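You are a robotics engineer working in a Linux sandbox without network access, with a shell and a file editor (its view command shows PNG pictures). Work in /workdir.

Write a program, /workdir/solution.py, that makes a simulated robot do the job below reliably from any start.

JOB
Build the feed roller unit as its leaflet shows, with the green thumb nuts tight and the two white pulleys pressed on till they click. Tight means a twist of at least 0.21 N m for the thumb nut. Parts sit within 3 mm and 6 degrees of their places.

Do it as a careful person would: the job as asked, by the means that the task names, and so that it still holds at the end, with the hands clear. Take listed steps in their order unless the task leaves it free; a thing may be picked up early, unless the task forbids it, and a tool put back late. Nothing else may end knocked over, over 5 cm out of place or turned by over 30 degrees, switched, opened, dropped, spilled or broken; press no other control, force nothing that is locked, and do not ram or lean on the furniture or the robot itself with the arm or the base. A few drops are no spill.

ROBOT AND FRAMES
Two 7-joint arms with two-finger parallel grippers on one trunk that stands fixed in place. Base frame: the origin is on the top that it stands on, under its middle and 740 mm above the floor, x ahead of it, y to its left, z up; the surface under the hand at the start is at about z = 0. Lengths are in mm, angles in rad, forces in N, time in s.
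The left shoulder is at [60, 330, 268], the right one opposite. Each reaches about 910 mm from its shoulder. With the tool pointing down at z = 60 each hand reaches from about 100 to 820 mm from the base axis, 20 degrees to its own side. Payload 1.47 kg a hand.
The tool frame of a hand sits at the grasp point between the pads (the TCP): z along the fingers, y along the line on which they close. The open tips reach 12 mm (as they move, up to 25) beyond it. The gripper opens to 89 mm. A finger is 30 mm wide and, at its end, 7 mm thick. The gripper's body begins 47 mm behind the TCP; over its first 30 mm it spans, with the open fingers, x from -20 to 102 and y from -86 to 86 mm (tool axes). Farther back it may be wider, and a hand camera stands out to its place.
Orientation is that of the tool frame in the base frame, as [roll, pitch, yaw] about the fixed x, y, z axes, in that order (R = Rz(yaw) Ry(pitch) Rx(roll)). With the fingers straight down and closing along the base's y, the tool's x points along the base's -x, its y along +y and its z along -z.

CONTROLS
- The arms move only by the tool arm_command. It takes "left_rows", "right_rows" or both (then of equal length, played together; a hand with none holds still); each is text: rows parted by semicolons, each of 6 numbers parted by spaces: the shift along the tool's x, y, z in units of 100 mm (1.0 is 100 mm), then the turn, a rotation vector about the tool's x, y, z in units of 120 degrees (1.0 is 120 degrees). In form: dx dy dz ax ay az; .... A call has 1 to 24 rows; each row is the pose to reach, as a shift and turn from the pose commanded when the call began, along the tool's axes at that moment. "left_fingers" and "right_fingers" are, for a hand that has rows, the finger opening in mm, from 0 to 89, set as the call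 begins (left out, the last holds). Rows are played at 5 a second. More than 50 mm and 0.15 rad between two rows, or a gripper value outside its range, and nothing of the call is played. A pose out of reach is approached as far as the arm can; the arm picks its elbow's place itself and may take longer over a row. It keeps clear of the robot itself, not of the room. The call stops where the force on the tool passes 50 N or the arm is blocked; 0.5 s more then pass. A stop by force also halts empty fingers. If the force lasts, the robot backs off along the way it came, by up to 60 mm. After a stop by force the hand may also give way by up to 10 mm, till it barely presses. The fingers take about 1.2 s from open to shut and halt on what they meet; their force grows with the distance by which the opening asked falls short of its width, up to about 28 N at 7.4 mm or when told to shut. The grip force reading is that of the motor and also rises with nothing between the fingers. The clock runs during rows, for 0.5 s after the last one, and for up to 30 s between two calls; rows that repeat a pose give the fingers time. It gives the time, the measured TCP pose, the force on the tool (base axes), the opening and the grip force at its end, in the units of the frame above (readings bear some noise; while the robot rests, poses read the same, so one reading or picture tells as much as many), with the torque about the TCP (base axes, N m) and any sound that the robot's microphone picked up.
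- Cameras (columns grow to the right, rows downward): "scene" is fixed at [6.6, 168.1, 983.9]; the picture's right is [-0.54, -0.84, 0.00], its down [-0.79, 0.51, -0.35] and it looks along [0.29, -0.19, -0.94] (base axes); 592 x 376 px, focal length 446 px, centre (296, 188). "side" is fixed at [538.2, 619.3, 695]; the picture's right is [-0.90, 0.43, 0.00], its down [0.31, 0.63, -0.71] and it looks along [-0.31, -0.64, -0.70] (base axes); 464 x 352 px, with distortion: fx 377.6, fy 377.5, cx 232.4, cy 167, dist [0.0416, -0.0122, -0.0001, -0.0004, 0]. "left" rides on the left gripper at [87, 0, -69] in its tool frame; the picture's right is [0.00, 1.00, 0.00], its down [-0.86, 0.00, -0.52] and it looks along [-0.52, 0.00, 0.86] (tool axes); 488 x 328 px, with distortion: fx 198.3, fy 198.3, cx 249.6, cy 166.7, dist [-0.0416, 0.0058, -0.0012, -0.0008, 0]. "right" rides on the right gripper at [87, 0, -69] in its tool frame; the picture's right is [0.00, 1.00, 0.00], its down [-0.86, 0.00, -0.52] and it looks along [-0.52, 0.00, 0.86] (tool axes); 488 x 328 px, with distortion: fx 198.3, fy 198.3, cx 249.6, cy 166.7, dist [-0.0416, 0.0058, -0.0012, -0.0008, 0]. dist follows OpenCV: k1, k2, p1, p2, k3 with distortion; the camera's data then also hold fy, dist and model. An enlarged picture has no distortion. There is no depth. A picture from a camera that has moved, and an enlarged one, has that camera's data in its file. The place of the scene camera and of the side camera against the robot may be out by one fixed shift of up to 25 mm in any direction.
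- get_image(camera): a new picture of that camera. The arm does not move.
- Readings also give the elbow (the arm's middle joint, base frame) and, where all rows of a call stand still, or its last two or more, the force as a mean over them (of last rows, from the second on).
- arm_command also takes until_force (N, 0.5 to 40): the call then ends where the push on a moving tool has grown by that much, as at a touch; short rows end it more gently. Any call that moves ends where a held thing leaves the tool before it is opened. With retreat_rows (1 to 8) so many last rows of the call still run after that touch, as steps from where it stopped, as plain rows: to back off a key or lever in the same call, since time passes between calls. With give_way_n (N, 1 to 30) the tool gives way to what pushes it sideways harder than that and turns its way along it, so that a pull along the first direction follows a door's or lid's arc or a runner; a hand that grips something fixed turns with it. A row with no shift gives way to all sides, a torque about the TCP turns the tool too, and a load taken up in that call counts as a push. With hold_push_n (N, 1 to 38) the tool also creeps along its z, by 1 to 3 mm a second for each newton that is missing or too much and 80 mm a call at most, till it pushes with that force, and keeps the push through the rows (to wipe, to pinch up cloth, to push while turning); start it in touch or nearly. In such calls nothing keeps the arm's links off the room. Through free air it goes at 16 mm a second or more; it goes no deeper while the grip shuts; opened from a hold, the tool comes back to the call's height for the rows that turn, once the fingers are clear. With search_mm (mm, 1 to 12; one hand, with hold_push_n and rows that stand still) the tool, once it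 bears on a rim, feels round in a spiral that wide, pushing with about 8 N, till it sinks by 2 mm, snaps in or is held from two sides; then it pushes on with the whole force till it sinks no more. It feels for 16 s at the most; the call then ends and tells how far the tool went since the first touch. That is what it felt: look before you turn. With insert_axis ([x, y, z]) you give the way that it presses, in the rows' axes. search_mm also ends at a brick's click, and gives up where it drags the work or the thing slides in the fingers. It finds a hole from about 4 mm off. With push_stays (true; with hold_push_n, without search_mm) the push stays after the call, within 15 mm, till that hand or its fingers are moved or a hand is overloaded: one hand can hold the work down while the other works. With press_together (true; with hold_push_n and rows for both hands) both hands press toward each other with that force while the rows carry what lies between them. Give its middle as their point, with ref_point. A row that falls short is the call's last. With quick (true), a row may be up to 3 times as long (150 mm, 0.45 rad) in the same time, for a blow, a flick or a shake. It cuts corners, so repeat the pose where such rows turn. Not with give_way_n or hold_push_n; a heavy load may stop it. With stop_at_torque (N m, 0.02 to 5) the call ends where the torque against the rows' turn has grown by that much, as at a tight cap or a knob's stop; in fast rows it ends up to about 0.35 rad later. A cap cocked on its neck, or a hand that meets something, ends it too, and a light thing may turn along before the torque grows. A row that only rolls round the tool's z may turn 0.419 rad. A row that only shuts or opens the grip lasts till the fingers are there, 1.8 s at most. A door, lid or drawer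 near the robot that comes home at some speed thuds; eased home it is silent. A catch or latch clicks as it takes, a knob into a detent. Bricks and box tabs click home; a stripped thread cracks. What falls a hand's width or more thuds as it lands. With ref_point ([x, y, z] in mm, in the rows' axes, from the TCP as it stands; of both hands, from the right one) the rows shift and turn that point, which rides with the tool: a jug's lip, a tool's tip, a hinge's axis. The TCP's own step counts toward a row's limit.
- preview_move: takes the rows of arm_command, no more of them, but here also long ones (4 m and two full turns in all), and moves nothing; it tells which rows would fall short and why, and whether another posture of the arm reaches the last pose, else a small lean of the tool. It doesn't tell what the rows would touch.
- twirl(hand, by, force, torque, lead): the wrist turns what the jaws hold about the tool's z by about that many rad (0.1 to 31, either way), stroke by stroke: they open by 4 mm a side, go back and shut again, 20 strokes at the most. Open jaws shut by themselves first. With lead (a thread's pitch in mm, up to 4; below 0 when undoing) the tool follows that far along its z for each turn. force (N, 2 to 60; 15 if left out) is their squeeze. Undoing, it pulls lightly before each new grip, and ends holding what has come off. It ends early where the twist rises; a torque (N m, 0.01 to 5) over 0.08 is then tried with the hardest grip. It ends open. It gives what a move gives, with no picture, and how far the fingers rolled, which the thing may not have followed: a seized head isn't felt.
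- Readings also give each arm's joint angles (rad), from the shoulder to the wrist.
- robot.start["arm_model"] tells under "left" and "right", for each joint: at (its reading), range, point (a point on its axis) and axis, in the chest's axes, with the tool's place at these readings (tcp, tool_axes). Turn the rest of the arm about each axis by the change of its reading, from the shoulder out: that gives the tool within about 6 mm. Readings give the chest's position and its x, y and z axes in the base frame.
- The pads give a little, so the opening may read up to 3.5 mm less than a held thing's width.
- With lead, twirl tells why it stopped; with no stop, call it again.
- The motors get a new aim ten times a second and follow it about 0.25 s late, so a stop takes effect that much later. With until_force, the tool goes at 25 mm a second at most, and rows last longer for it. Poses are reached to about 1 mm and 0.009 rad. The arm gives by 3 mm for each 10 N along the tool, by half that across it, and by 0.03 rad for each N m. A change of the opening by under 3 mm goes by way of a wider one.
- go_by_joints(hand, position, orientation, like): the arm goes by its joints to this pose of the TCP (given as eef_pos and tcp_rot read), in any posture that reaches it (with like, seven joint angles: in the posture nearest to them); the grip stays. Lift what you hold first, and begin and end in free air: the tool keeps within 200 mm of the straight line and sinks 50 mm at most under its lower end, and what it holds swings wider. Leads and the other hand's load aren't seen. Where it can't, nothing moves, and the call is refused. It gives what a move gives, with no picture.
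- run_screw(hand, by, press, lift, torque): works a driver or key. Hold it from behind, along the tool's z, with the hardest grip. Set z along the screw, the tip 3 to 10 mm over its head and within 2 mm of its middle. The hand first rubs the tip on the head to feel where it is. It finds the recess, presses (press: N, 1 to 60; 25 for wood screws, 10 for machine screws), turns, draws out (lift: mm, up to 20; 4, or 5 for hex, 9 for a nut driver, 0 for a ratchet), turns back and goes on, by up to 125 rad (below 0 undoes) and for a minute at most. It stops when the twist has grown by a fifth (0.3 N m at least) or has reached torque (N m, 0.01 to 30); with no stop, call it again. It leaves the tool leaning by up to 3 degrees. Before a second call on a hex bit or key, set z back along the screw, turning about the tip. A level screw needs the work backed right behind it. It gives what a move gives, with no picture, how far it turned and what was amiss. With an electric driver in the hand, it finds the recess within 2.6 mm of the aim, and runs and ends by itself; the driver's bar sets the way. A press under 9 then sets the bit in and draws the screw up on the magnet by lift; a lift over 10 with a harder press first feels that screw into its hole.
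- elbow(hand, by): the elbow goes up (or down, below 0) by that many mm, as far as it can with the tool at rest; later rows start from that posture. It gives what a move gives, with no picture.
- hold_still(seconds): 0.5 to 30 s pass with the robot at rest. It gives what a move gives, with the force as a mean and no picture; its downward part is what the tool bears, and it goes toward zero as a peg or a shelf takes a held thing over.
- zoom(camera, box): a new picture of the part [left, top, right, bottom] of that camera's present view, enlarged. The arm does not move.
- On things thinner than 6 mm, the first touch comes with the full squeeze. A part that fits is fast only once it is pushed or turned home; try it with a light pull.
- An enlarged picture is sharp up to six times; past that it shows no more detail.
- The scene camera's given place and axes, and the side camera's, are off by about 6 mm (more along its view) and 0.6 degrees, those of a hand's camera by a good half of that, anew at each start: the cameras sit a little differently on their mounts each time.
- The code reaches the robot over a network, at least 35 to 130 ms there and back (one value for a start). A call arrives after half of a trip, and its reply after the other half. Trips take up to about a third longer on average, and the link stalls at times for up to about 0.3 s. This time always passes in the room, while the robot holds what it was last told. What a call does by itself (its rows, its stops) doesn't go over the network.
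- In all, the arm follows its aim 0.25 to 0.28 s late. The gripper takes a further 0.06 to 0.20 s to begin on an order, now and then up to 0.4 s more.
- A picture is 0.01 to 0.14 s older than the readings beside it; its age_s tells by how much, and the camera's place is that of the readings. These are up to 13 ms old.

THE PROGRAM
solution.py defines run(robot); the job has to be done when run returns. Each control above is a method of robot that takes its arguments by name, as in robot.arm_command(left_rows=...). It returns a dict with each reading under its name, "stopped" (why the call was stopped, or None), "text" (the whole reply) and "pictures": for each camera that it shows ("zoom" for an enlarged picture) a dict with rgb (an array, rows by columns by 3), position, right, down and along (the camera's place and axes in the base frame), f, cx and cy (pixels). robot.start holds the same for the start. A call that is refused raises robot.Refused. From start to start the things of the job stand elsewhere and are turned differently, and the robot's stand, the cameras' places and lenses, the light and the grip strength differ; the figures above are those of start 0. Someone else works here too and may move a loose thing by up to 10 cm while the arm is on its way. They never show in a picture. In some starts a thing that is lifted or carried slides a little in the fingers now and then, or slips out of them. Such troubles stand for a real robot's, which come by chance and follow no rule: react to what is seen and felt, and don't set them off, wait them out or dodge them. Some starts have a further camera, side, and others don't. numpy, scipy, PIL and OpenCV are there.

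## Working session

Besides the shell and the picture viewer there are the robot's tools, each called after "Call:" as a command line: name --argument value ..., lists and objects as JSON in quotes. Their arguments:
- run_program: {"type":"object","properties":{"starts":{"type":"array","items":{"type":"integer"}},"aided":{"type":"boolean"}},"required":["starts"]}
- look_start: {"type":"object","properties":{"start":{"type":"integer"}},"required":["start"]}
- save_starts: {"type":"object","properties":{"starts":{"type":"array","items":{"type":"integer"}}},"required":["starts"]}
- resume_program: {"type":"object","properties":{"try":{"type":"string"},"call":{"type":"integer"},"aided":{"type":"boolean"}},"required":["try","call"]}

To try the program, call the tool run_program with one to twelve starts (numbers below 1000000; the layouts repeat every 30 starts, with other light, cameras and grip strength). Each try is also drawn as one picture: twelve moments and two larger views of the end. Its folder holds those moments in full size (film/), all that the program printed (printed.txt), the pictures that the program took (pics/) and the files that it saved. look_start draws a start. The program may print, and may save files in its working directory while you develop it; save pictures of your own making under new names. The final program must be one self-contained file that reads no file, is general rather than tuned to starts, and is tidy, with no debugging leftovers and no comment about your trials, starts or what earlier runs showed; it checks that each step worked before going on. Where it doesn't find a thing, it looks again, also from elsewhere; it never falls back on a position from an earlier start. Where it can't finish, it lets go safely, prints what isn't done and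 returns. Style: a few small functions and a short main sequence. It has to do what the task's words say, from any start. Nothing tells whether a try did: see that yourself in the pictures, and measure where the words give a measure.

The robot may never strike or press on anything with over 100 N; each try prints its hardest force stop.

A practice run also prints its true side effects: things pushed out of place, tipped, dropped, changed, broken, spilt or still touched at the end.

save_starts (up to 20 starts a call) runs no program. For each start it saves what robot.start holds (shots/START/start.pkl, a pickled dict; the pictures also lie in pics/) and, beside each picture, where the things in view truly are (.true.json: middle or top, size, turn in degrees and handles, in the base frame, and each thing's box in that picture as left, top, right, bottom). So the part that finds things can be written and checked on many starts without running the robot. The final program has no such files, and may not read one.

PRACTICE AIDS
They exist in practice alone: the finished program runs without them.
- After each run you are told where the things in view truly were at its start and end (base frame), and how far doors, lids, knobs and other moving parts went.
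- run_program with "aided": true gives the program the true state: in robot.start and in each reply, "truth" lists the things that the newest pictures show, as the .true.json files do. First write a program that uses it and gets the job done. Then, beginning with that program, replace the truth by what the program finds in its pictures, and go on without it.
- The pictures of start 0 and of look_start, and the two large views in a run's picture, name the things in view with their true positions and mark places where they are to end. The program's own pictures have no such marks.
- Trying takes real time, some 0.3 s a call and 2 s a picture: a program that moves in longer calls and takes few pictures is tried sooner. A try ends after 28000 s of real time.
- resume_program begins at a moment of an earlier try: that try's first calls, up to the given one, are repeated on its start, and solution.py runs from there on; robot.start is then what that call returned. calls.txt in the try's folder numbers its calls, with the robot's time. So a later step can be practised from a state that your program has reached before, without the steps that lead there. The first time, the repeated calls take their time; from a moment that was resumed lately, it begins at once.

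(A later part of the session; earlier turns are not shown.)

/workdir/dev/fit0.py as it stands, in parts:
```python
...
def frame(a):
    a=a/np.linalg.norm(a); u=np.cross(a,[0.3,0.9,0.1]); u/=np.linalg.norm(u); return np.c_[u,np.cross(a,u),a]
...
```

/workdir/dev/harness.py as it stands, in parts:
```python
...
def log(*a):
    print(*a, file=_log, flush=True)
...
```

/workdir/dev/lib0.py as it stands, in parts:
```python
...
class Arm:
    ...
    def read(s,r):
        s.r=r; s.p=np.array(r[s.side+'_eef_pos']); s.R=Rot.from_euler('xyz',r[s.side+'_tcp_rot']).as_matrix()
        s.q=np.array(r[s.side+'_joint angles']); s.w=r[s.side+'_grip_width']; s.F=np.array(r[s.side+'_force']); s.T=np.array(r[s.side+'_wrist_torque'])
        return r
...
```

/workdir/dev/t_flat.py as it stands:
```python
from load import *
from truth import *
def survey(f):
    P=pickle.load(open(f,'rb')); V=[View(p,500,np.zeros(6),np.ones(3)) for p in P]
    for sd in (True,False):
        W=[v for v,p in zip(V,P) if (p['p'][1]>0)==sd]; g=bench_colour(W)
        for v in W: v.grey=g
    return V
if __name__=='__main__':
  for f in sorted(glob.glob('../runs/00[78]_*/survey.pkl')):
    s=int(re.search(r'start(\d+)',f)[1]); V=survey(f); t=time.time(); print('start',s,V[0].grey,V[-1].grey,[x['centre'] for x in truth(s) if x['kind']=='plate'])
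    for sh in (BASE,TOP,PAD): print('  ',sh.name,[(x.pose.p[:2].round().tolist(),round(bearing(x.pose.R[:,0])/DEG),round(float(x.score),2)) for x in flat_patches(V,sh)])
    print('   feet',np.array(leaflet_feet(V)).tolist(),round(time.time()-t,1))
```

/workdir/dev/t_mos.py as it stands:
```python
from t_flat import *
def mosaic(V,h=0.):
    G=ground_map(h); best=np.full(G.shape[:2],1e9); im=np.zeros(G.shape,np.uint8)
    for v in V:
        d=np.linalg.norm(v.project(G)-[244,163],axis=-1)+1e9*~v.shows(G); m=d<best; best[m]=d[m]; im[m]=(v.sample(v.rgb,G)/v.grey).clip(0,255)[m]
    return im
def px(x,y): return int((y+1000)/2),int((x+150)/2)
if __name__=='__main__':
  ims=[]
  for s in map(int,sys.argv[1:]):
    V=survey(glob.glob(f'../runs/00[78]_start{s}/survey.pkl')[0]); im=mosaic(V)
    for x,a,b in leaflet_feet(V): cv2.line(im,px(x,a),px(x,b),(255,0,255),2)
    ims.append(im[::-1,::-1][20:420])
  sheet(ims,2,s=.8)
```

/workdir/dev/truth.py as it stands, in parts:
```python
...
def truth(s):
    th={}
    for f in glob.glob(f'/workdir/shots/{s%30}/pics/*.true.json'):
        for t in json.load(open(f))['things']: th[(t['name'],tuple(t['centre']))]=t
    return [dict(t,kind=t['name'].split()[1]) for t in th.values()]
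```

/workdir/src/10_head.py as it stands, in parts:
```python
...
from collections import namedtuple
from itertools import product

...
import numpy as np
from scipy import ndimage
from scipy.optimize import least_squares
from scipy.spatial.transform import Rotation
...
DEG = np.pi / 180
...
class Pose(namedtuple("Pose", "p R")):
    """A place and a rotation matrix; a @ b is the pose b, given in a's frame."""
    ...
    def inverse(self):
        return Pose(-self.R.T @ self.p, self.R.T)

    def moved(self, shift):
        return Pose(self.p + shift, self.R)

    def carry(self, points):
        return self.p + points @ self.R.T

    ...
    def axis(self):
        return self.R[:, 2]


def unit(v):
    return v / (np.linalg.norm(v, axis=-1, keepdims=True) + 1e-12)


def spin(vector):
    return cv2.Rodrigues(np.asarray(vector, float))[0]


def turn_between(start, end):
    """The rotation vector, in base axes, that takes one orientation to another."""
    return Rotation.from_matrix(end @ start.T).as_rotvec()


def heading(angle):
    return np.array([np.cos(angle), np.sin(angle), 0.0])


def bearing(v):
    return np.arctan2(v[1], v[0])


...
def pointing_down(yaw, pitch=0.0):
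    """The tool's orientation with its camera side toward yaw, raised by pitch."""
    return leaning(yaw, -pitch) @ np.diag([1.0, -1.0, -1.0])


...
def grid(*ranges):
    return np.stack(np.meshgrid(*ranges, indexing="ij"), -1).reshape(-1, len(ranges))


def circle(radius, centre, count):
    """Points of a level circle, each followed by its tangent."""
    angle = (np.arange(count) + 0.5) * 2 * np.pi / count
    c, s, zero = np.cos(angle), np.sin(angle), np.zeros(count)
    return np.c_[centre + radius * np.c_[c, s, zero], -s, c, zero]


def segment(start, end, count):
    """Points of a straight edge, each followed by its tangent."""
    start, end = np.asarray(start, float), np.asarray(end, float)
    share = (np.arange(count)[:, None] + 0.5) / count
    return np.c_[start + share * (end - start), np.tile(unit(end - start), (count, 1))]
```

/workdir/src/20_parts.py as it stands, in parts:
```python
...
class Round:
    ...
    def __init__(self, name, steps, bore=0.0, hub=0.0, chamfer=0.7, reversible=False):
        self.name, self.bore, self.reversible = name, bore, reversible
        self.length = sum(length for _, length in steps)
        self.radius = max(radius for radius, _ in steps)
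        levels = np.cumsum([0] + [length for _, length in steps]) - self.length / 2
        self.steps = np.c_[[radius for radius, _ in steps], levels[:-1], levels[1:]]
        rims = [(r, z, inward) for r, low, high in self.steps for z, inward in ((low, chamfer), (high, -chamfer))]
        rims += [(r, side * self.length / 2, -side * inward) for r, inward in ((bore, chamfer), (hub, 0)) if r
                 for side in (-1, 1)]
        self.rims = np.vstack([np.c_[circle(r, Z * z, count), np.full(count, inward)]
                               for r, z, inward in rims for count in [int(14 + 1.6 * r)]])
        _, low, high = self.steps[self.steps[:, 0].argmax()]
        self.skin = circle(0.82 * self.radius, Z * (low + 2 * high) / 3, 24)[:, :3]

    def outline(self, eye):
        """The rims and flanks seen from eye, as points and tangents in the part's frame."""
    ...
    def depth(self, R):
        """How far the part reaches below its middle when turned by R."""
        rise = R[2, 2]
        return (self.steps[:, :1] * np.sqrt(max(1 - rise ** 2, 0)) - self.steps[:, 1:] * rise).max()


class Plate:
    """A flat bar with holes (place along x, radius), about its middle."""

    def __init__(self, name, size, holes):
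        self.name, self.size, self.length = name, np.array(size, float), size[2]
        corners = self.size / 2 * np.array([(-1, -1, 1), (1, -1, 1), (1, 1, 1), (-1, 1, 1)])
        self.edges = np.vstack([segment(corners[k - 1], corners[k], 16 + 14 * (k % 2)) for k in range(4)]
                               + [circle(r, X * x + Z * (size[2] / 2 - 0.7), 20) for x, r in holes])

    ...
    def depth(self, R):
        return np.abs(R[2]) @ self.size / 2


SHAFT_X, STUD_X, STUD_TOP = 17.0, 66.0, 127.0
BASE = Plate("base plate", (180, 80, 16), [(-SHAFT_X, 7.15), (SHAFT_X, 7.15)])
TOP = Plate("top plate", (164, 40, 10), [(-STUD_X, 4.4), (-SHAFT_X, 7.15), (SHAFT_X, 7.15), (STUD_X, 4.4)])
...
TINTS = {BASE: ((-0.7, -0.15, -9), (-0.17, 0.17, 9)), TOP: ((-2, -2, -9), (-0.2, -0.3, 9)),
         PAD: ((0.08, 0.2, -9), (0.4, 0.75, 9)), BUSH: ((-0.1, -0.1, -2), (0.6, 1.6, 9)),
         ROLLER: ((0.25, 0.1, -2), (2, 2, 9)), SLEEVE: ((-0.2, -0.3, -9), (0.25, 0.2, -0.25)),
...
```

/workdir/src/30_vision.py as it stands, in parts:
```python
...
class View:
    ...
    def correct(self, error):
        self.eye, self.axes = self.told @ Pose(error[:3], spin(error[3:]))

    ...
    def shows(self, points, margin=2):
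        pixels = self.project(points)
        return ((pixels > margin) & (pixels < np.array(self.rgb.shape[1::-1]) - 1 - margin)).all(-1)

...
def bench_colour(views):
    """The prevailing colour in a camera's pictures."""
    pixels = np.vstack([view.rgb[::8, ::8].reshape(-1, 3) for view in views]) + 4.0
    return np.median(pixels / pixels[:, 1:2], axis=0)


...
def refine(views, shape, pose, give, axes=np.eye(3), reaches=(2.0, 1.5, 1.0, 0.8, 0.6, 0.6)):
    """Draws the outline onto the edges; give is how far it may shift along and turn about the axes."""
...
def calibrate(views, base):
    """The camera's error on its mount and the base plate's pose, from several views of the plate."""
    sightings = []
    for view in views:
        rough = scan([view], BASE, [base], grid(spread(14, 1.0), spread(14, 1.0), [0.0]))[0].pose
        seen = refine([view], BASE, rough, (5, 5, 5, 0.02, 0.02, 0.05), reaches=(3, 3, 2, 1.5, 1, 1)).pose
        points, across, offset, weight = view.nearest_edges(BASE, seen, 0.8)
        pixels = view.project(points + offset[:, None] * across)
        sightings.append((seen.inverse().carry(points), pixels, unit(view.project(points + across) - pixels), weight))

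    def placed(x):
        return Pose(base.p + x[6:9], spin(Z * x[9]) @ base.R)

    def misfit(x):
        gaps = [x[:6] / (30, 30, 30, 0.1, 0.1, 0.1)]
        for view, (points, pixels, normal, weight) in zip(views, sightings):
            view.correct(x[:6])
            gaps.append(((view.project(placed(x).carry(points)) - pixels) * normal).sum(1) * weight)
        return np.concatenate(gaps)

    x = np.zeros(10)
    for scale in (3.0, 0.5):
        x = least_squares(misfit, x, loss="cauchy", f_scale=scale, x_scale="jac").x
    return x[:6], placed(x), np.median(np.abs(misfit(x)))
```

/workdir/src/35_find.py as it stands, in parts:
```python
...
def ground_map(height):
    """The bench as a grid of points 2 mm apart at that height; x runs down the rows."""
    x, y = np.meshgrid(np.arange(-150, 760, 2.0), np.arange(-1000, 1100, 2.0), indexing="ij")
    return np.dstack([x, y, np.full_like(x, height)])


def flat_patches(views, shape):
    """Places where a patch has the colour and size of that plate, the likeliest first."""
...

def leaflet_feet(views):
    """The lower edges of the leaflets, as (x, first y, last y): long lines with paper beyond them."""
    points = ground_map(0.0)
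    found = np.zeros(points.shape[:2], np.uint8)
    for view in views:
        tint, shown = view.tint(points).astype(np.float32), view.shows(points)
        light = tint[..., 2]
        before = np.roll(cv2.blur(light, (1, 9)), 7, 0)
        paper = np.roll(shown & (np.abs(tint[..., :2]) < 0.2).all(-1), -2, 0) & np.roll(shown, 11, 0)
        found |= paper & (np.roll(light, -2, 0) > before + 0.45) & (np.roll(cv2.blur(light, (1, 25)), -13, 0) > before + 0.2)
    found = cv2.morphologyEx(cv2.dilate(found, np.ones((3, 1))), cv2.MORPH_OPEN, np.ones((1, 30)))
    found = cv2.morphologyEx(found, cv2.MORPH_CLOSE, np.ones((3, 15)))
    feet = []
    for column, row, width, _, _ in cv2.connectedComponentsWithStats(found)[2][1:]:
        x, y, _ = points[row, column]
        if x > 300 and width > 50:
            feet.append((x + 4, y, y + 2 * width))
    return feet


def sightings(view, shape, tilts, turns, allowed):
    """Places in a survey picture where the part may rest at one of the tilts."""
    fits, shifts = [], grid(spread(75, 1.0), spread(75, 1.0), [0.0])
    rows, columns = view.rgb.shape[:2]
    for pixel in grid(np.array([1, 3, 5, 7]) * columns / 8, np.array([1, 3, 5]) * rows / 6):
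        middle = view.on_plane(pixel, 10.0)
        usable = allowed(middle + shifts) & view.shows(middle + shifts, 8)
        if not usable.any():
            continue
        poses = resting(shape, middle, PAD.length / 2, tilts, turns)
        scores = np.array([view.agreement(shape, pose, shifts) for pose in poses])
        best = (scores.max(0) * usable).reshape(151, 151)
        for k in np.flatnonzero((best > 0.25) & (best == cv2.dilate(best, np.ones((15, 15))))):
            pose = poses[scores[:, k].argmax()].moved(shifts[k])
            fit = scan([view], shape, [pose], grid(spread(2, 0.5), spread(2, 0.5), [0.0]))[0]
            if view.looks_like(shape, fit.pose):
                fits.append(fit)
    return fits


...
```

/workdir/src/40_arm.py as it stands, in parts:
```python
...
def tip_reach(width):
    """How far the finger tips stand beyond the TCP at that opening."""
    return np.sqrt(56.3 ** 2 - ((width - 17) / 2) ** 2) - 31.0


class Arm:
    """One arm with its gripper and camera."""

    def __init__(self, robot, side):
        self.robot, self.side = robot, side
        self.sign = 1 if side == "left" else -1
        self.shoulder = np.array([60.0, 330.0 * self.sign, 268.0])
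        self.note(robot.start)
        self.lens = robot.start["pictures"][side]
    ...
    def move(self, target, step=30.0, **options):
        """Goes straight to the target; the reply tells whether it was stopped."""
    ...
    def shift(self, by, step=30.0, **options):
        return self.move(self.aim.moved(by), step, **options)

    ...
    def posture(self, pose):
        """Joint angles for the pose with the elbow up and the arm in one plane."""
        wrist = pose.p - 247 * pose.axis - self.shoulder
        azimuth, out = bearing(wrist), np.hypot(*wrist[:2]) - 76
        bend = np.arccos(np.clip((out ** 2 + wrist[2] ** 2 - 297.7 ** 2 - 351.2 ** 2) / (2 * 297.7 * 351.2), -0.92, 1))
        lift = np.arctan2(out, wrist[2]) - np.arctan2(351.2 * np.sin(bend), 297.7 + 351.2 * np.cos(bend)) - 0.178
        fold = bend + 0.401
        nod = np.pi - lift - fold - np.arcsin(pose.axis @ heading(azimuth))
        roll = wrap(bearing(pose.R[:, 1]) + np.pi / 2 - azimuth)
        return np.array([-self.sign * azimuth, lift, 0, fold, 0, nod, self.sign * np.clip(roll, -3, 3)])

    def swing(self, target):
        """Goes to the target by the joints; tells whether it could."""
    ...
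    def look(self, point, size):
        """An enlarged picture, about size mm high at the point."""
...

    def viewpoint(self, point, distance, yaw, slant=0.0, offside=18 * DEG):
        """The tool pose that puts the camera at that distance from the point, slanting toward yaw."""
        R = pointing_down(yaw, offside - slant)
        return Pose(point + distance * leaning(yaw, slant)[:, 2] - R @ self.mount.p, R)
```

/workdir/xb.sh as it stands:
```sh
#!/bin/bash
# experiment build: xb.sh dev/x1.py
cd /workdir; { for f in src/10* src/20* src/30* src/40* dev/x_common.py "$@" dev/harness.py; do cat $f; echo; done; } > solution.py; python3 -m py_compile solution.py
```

```bash
cd /workdir && python3 - <<'EOF'
p='src/10_head.py'; s=open(p).read()
s=s.replace("from itertools import product","from functools import lru_cache\nfrom itertools import product").replace("from scipy import ndimage\n","")
s+='''class Block(namedtuple("Block", "centre half top yaw radius slope", defaults=(0.0, 0.0, 0.0))):
    """An obstacle: a rounded rectangle on the bench, with a top that may rise along its x."""

    def offsets(self, points):
        """How far points lie beside the block, and how far over its top."""
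        dx, dy = points[..., 0] - self.centre[0], points[..., 1] - self.centre[1]
        c, s = np.cos(self.yaw), np.sin(self.yaw)
        x, y = c * dx + s * dy, c * dy - s * dx
        beside = np.hypot((np.abs(x) - self.half[0]).clip(0), (np.abs(y) - self.half[1]).clip(0)) - self.radius
        return beside, points[..., 2] - self.top - self.slope * (x + self.half[0]).clip(0, 2 * self.half[0])

    def gap(self, points):
        beside, over = self.offsets(points)
        return np.maximum(beside, over * 2 / (1 + 2 * self.slope))


'''
open(p,'w').write(s)
p='src/20_parts.py'; s=open(p).read()
s=s.replace('''self.steps[:, 1:] * rise).max()
''','''self.steps[:, 1:] * rise).max()

    def block(self, pose):
        half = (np.hypot(*pose.axis[:2]) * self.length / 2, 0)
        return Block(pose.p, half, pose.p[2] + self.depth(-pose.R), bearing(pose.axis), self.radius)
''')
s=s.replace('''        return np.abs(R[2]) @ self.size / 2
''','''        return np.abs(R[2]) @ self.size / 2

    def block(self, pose):
        return Block(pose.p, self.size / 2, pose.p[2] + self.depth(pose.R), bearing(pose.R[:, 0]))
''')
s=s.replace('''        self.skin = circle(0.82 * self.radius, Z * (low + 2 * high) / 3, 24)[:, :3]
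''','''        self.skin = circle(0.82 * self.radius, Z * (low + 2 * high) / 3, 24)[:, :3]
        self.corners = grid([-self.radius, self.radius], [-self.radius, self.radius], [-self.length / 2, self.length / 2])
''')
s=s.replace('''        corners = self.size / 2 * np.array([(-1, -1, 1), (1, -1, 1), (1, 1, 1), (-1, 1, 1)])
        self.edges = np.vstack([segment(corners[k - 1], corners[k], 16 + 14 * (k % 2)) for k in range(4)]
''','''        self.corners = self.size / 2 * grid([-1, 1], [-1, 1], [-1, 1])
        rim = self.corners[[1, 5, 7, 3]]
        self.edges = np.vstack([segment(rim[k - 1], rim[k], 16 + 14 * (k % 2)) for k in range(4)]
''')
s=s.replace("PAD: ((0.08, 0.2, -9), (0.4, 0.75, 9))","PAD: ((-0.05, 0.14, -9), (0.45, 0.8, 9))")
open(p,'w').write(s)

p='src/40_arm.py'; s=open(p).read()
s=s.replace('''class Arm:''','''@lru_cache(maxsize=None)
def gripper(width, spacing=7):
    """Points on the gripper's and wrist's surface, in the tool frame."""
    tip, w = tip_reach(width), width / 2
    boxes = [((-15, w, tip - 42), (15, w + 7, tip), 1), ((-9, w + 7, tip - 47), (9, w + 13, tip - 11), 1),
             ((-16, w + 7, -47), (16, w + 24, tip - 43), 1), ((-16, w + 24, -60), (16, w + 38, tip - 53), 1),
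             ((-16, w + 38, -85), (16, w / 1.5 + 57, -38), 1), ((-20, 0, -120), (32, 52, -47), 1),
             ((-57, 0, -118), (-33, 22, -82), 1), ((32, 0, -120), (80, 17, -88), 1),
             ((70, 0, -97), (108, 17, -66), 1), ((-42, 0, -310), (42, 48, -120), 3)]
    points = []
    for low, high, coarse in boxes:
        inside = grid(*(np.linspace(a, b, int((b - a) / spacing / coarse) + 2) for a, b in zip(low, high)))
        points.append(inside[((inside == low) & [True, False, True] | (inside == high)).any(1)
                             | (inside[:, 1] == w)])
    return np.vstack([np.vstack(points), np.vstack(points) * (1, -1, 1)])


class Arm:''')
a=s.index('    def viewpoint')
s=s[:a]+'''    def sights(self, eye, point):
        """Tool poses that put the camera at eye with the point in clear view, each with a cost."""
        options = []
        for yaw, pitch in product(range(0, 360, 15), range(-24, 40, 12)):
            R = pointing_down(yaw * DEG, pitch * DEG)
            x, y, z = unit(point - eye) @ R
            offside = np.hypot(np.arctan2(-x, z) / DEG - 17, np.arcsin(y) / DEG / 2) / 8
            pose = Pose(eye - R @ self.mount.p, R)
            if offside < 2 and self.strain(pose) < np.inf:
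                turn = np.linalg.norm(turn_between(self.aim.R, R))
                options.append((offside ** 2 + abs(pitch) / 30 + 0.4 * turn + self.strain(pose), pose))
        return options

'''
s=s.replace('''self.sign * np.clip(roll, -3, 3)])
''','''self.sign * roll])

    def strain(self, pose):
        """How awkward the pose is for the arm; infinite if it is out of reach."""
        wrist = pose.p - 247 * pose.axis - self.shoulder
        out = np.hypot(*wrist[:2])
        span = np.hypot(out - 76, wrist[2])
        first, *_, nod, roll = self.posture(pose)
        if out < 130 or not 150 < span < 632 or abs(roll) > 2.85 or abs(first) > 2.6 or not -1.0 < nod < 2.6:
            return np.inf
        return max(0, 260 - out) / 50 + max(0, span - 570) / 40 + max(0, abs(roll) - 2.0)
''')
open(p,'w').write(s)

p='src/35_find.py'; s=open(p).read()
a=s.index('def leaflet_feet'); b=s.index('def sightings')
s=s[:a]+'''def leaflets(views):
    """The sloping leaflets as blocks, each told by the long white margin at its foot."""
    points = ground_map(0.0)
    found = np.zeros(points.shape[:2], np.uint8)
    for view in views:
        tint = view.tint(points).astype(np.float32)
        light = cv2.blur(tint[..., 2], (5, 1))
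        white = view.shows(points) & (np.abs(tint[..., :2]) < 0.18).all(-1)
        found |= white & np.roll(white, 3, 0) & (light > np.roll(light, 3, 0) + 0.22)
    found = cv2.morphologyEx(found, cv2.MORPH_OPEN, np.ones((1, 15)))
    found = cv2.morphologyEx(found, cv2.MORPH_CLOSE, np.ones((3, 25)))
    blocks = []
    _, _, boxes, middles = cv2.connectedComponentsWithStats(found)
    for (column, _, width, _, _), (_, row) in zip(boxes[1:], middles[1:]):
        foot = points[int(row), column + width // 2] - 4 * X
        if foot[0] > 300 and width > 115 and all(block.gap(foot) > 0 for block in blocks):
            blocks.append(Block(foot + 95 * X, (95, width + 2), 0.0, slope=1.45))
    return blocks


'''+s[b:]
open(p,'w').write(s)
p='src/30_vision.py'; s=open(p).read()
s=s.replace('''    return x[:6], placed(x), np.median(np.abs(misfit(x)))
''','''    misfit(x)
    return x[:6], refine(views, BASE, placed(x), np.zeros(6), reaches=(0.8,))
''').replace("        x = least_squares(misfit, x, loss=\"cauchy\", f_scale=scale, x_scale=\"jac\").x\n    misfit(x)\n","        x = least_squares(misfit, x, loss=\"cauchy\", f_scale=scale, x_scale=\"jac\").x\n    for view in views:\n        view.correct(x[:6])\n")
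s=s.replace("the base plate's pose, from","the base plate's fit, from")
open(p,'w').write(s)
EOF
cat > src/50_bench.py <<'EOF'
# ------------------------------------------------------------------- bench

SHOULDERS = np.array([(60.0, 330.0, 262.0), (60.0, -330.0, 262.0)])
ROBOT_BLOCKS = [Block((0, 0), (0, 0), 46, radius=52), Block((15, 0), (40, 35), 102), Block((0, 0), (0, 0), 2000, radius=30),
                *(Block(shoulder, (0, 0), 14, radius=65) for shoulder in SHOULDERS),
                *(Block(shoulder, (0, 0), 260, radius=55) for shoulder in SHOULDERS)]
SURVEY = [(400, 850), (130, 760), (400, 600), (60, 520), (400, 350), (190, 330), (400, 110), (110, 130)]


class Trouble(Exception):
    """A step went wrong in a way that calls for another look and another try."""


def crowding(poses, points, blocks):
    """For each tool pose, a cost for the nearness of its points to things; infinite if they may touch."""
    cost = np.zeros(len(poses))
    reach = np.linalg.norm(points, axis=1).max() + 30
    clouds = np.array([pose.carry(points) for pose in poses], np.float32)
    gaps = [np.linalg.norm(clouds - shoulder, axis=-1).min(1) - 108 for shoulder in SHOULDERS]
    gaps += [2 * clouds[..., 2].min(1)]
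    gaps += [block.gap(clouds).min(1) for block in blocks if block.offsets(poses[0].p)[0] < reach]
    for gap in gaps:
        cost += np.where(gap < 1.5, np.inf, (10 / gap.clip(1.5, 20) - 0.5))
    return cost


class Bench:
    """The arms, what is known to stand around them, and safe ways of moving and looking."""

    def __init__(self, robot):
        self.arms = [Arm(robot, "left"), Arm(robot, "right")]
        self.active = None
        self.fixtures = []
        self.loose = []
        self.fitted = []

    def blocks(self, without=None):
        fits = [fit for fit in self.loose + self.fitted if fit is not without]
        return self.fixtures + [fit.shape.block(fit.pose) for fit in fits]

    def safe_height(self, arm, target, load):
        """The height of the TCP at which the hand and its load clear everything on the way."""
        ends = [pose.p - arm.shoulder for pose in (arm.aim, target)]
        way = [arm.shoulder * (1, 1, 0) + radius * heading(azimuth) for radius, azimuth in
               np.linspace(*[(np.hypot(*end[:2]), bearing(end)) for end in ends], 12)]
        points = np.vstack([gripper(89, 60), gripper(17, 60), *load])
        points = np.vstack([points @ pose.R.T for pose in (arm.aim, target)])
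        points = np.vstack([points @ spin(Z * k * np.pi / 5) for k in range(10)]) + np.array(way)[:, None]
        height = 100 - points[..., 2].min()
        for beside, over in (block.offsets(points) for block in self.blocks()):
            height = max(height, 30 - over[beside < 35].min(initial=np.inf))
        return height

    def travel(self, arm, target, load=()):
        """Rises, swings over and comes down to the target; tells whether the arm can get there."""
        if self.active not in (None, arm):
            self.park(self.active)
        self.active = arm
        height = self.safe_height(arm, target, load)
        if arm.aim.p[2] < height - 5:
            arm.shift(Z * (height - arm.aim.p[2]))
        above = target.moved(Z * max(height - target.p[2], 0))
        return arm.swing(above) and (height <= target.p[2] or arm.move(target, 20))

    def park(self, arm):
        if arm.aim.p[2] < 330:
            arm.shift(Z * (330 - arm.aim.p[2]))
        self.active = None
        if not arm.swing(Pose(np.array([130.0, 680.0 * arm.sign, 400.0]), pointing_down(1.4 * arm.sign))):
            raise Trouble(f"the {arm.side} arm cannot get out of the way")

    def clear_sights(self, arm, eye, point):
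        options = arm.sights(eye, point)
        if not options:
            return []
        near = crowding([pose for _, pose in options], gripper(89, 20), self.blocks() + ROBOT_BLOCKS)
        return [option for option, cost in zip(options, near) if cost < 0.5]

    def observe(self, arm, point, offset, size):
        """A picture of the point from about that offset, or from the nearest place that the arm can take."""
        for k in range(6):
            eye = point + offset + Z * 15 * k
            out = (eye - arm.shoulder) * (1, 1, 0)
            eye += unit(out) * np.clip(450 - np.linalg.norm(out), -45 * k, 45 * k)
            for _, pose in sorted(self.clear_sights(arm, eye, point), key=lambda option: option[0])[:2]:
                if self.travel(arm, pose):
                    return [arm.look(point, size)]
        return []

    def survey(self, arm, places):
        views = []
        for place in places:
            out = (place - arm.shoulder) * (1, 1, 0)
            away = np.linalg.norm(out)
            views += self.observe(arm, place, Z * 500 + unit(out) * (np.clip(away, 330, 560) - away), 360)
        return views

    def calibrate(self, arm, base):
        """Views the base plate in as many different ways as the arm allows, and fits the camera to them."""
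        eyes = [base.p + Z * 280 + 140 * heading(k * np.pi / 4) for k in range(8)] + [base.p + Z * 290]
        poses = [pose for eye in eyes for _, pose in self.clear_sights(arm, eye, base.p) if arm.strain(pose) < 1.5]
        traits = np.array([np.r_[pose.R[:, 0], 2 * pose.axis, 3 * unit((pose @ arm.mount).inverse().carry(base.p))]
                           for pose in poses])
        if len(poses) < 20:
            return None
        novelty, chosen = np.linalg.norm(traits - traits.mean(0), axis=1), []
        for _ in range(9):
            chosen.append(poses[novelty.argmax()])
            novelty = np.minimum(novelty + 9 * (len(chosen) == 1), np.linalg.norm(traits - traits[novelty.argmax()], axis=1))
        chosen.sort(key=lambda pose: arm.posture(pose)[6])
        views = [arm.look(base.p, 190) for pose in chosen if self.travel(arm, pose)]
        return calibrate(views, base) if len(views) > 5 else None

EOF
cat > dev/x3.py <<'EOF'
def run(robot):
    B = Bench(robot); D = {}
    for arm in B.arms: B.park(arm)
    B.fixtures = [Block((300, 0), (300, 1000), 200)]
    tiles = {}
    for arm in B.arms:
        V = tiles[arm.side] = B.survey(arm, [np.array([x, y * arm.sign, 0.]) for x, y in SURVEY]); arm.grey = bench_colour(V)
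        for v in V: v.grey = arm.grey
    V = tiles['left'] + tiles['right']; base = flat_patches(V, BASE)[0].pose; leaf = leaflets(V); log('base', base.p, leaf)
    B.fixtures = leaf + [Block(base.p, (90, 40), 140, bearing(base.R[:, 0])), Block(base.p + 110 * X, (40, 330), 142)]
    for arm in B.arms[::-1]:
        c = B.calibrate(arm, base)
        if c:
            arm.error, fit = c; log('cal', arm.side, arm.error[:3], arm.error[3:] / DEG, fit.pose.p, bearing(fit.pose.R[:, 0]) / DEG, fit.score); base = fit.pose
        D[arm.side] = dict(error=arm.error, grey=arm.grey, n=len(tiles[arm.side]), base=tuple(fit.pose) if c else None)
    D['close'] = []
    for t in TRUTH:
        p = np.array(t['centre']); p[2] = max(p[2], 10)
        arm = min([a for a in B.arms if D[a.side]['base']], key=lambda a: abs(np.linalg.norm((p - a.shoulder)[:2]) - 400))
        side = np.cross(Z, unit((p - arm.shoulder) * (1, 1, 0))); n = []
        for s in (1, -1):
            if B.observe(arm, p, Z * (265 - p[2] * .5) + s * 75 * side, max(75, t['size'][2] * .9)): n.append(robot.n)
        D['close'].append((t, arm.side, n))
    _pk.dump(D, open('d.pkl', 'wb'))
EOF
cat > dev/mk_truth.py <<'EOF'
from truth import *
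T={}
for s in range(30):
    t=truth(s); sel=[x for x in t if x['tilt']>3]
    seen=set()
    for x in t[::-1] if s%2 else t:
        if x['kind'] not in seen and x['tilt']<=3 and (x['kind'] in('shaft','plate','pillar','bush') if s%2 else x['kind'] in ('shaft','nut','roller','sleeve')): seen.add(x['kind']); sel.append(x)
    T[s]=[{k:x[k] for k in('kind','centre','size','tilt','yaw')} for x in sel]
    print(s,[(x['kind'],x['tilt']) for x in sel if x['tilt']>3])
import pickle
K={}
for s in range(30):
    st=pickle.load(open(f'/workdir/shots/{s}/start.pkl','rb')); K[tuple(st['left_eef_pos'][:2]+st['right_eef_pos'][:2])]=T[s]
open('x_truth.py','w').write('_K=%r\n'%K+'''
_run0 = run
def run(robot):
    global TRUTH
    k = np.r_[robot.start['left_eef_pos'][:2], robot.start['right_eef_pos'][:2]]
    TRUTH = _K[min(_K, key=lambda q: np.abs(k - q).sum())]; _run0(robot)
''')
EOF
cd dev; python3 mk_truth.py | grep '(' | tr '\n' ' '; cd ..; sed -i 's#src/10\* src/20\* src/30\* src/40\* dev/x_common.py#src/[1-8]*#' xb.sh; ./xb.sh dev/x3.py dev/x_truth.py
cd dev; sed -i 's/^    for x,a,b in leaflet_feet.*/    for b in leaflets(V): cv2.line(im,px(b.centre[0]-95,b.centre[1]-b.half[1]),px(b.centre[0]-95,b.centre[1]+b.half[1]),(255,0,255),2)/' t_mos.py; sed -i "s/np.array(leaflet_feet(V)).tolist()/[(b.centre[0]-95,b.centre[1],b.half[1]) for b in leaflets(V)]/" t_flat.py; python3 t_flat.py | grep -v 'top plate\|base plate' | sed 's/np.float64//g;s/np.int32//g'; python3 -c "
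from load import *
print(gripper(30).shape,gripper(89,60).shape,gripper(89,20).shape)"
```

```text
1 [('nut', 12)] 3 [('bush', 90), ('roller', 90), ('nut', 90)] 5 [('nut', 7)] 8 [('sleeve', 90), ('bush', 90)] 9 [('bush', 66)] 13 [('bush', 90)] 15 [('sleeve', 90)] 21 [('bush', 65)] 24 [('roller', 28)] 25 [('roller', 30)] 26 [('roller', 25)] start 3 [1.   1.   0.91] [1.1  1.   0.88] [[320.0, 108.0, 5.0]]
   pad [([241.0, 304.0], 180, 0.83), ([271.0, -82.0], 177, 0.32)]
   feet [((374.0), (862.0), (212)), ((410.0), (124.0), (221)), ((438.0), (-462.0), (215))] 4.9
start 13 [1.16 1.   0.84] [0.93 1.   0.94] [[392.0, 535.0, 5.0]]
   pad [([287.0, 706.0], 0, 0.94), ([267.0, 314.0], 175, 0.34)]
   feet [((468.0), (508.0), (218)), ((486.0), (-60.0), (217))] 5.5
start 21 [0.93 1.   0.95] [0.93 1.   0.95] [[362.0, -27.0, 5.0]]
   pad [([291.0, 208.0], 180, 0.83), ([281.0, -219.0], 177, 0.64)]
   feet [((332.0), (-554.0), (125)), ((422.0), (772.0), (214)), ((484.0), (-8.0), (215))] 6.5
start 23 [0.97 1.   0.94] [1.02 1.   0.91] [[415.0, 385.0, 5.0]]
   pad [([289.0, 613.0], 180, 0.77)]
   feet [((470.0), (418.0), (214)), ((490.0), (-160.0), (219))] 6.4
start 24 [0.99 1.   0.9 ] [1.04 1.   0.91] [[356.0, -44.0, 5.0]]
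   pad [([236.0, -238.0], 180, 0.83), ([248.0, 201.0], 5, 0.5)]
   feet [((370.0), (716.0), (216)), ((420.0), (0.0), (218)), ((430.0), (-604.0), (215))] 6.5
start 27 [1.03 1.   0.92] [1.01 1.   0.93] [[367.0, -187.0, 5.0]]
   pad [([290.0, 4.0], 180, 0.83), ([324.0, -406.0], 3, 0.66)]
   feet [((424.0), (566.0), (221)), ((484.0), (-222.0), (217))] 5.9
start 7 [1.06 1.   0.88] [1.07 1.   0.86] [[382.0, -290.0, 5.0]]
   pad []
   feet [((418.0), (476.0), (215)), ((474.0), (-284.0), (215))] 7.3
start 8 [0.99 1.   0.93] [0.97 1.   0.94] [[426.0, 8.0, 5.0]]
   pad [([292.0, 206.0], 0, 0.83), ([281.0, -181.0], 1, 0.19)]
   feet [((338.0), (-550.0), (130)), ((424.0), (774.0), (217)), ((480.0), (30.0), (212))] 6.9
start 9 [0.98 1.   0.93] [1.02 1.   0.94] [[309.0, 173.0, 5.0]]
   pad [([186.0, -44.0], 9, 0.81), ([238.0, 370.0], 2, 0.55)]
   feet [((374.0), (890.0), (182)), ((428.0), (216.0), (217)), ((434.0), (-408.0), (212))] 5.6
(2778, 3) (176, 3) (470, 3)
```

```bash
cd /workdir && sed -i 's/width > 115/width > 150/' src/35_find.py && ./xb.sh dev/x3.py dev/x_truth.py
```

```text
(no output)
```

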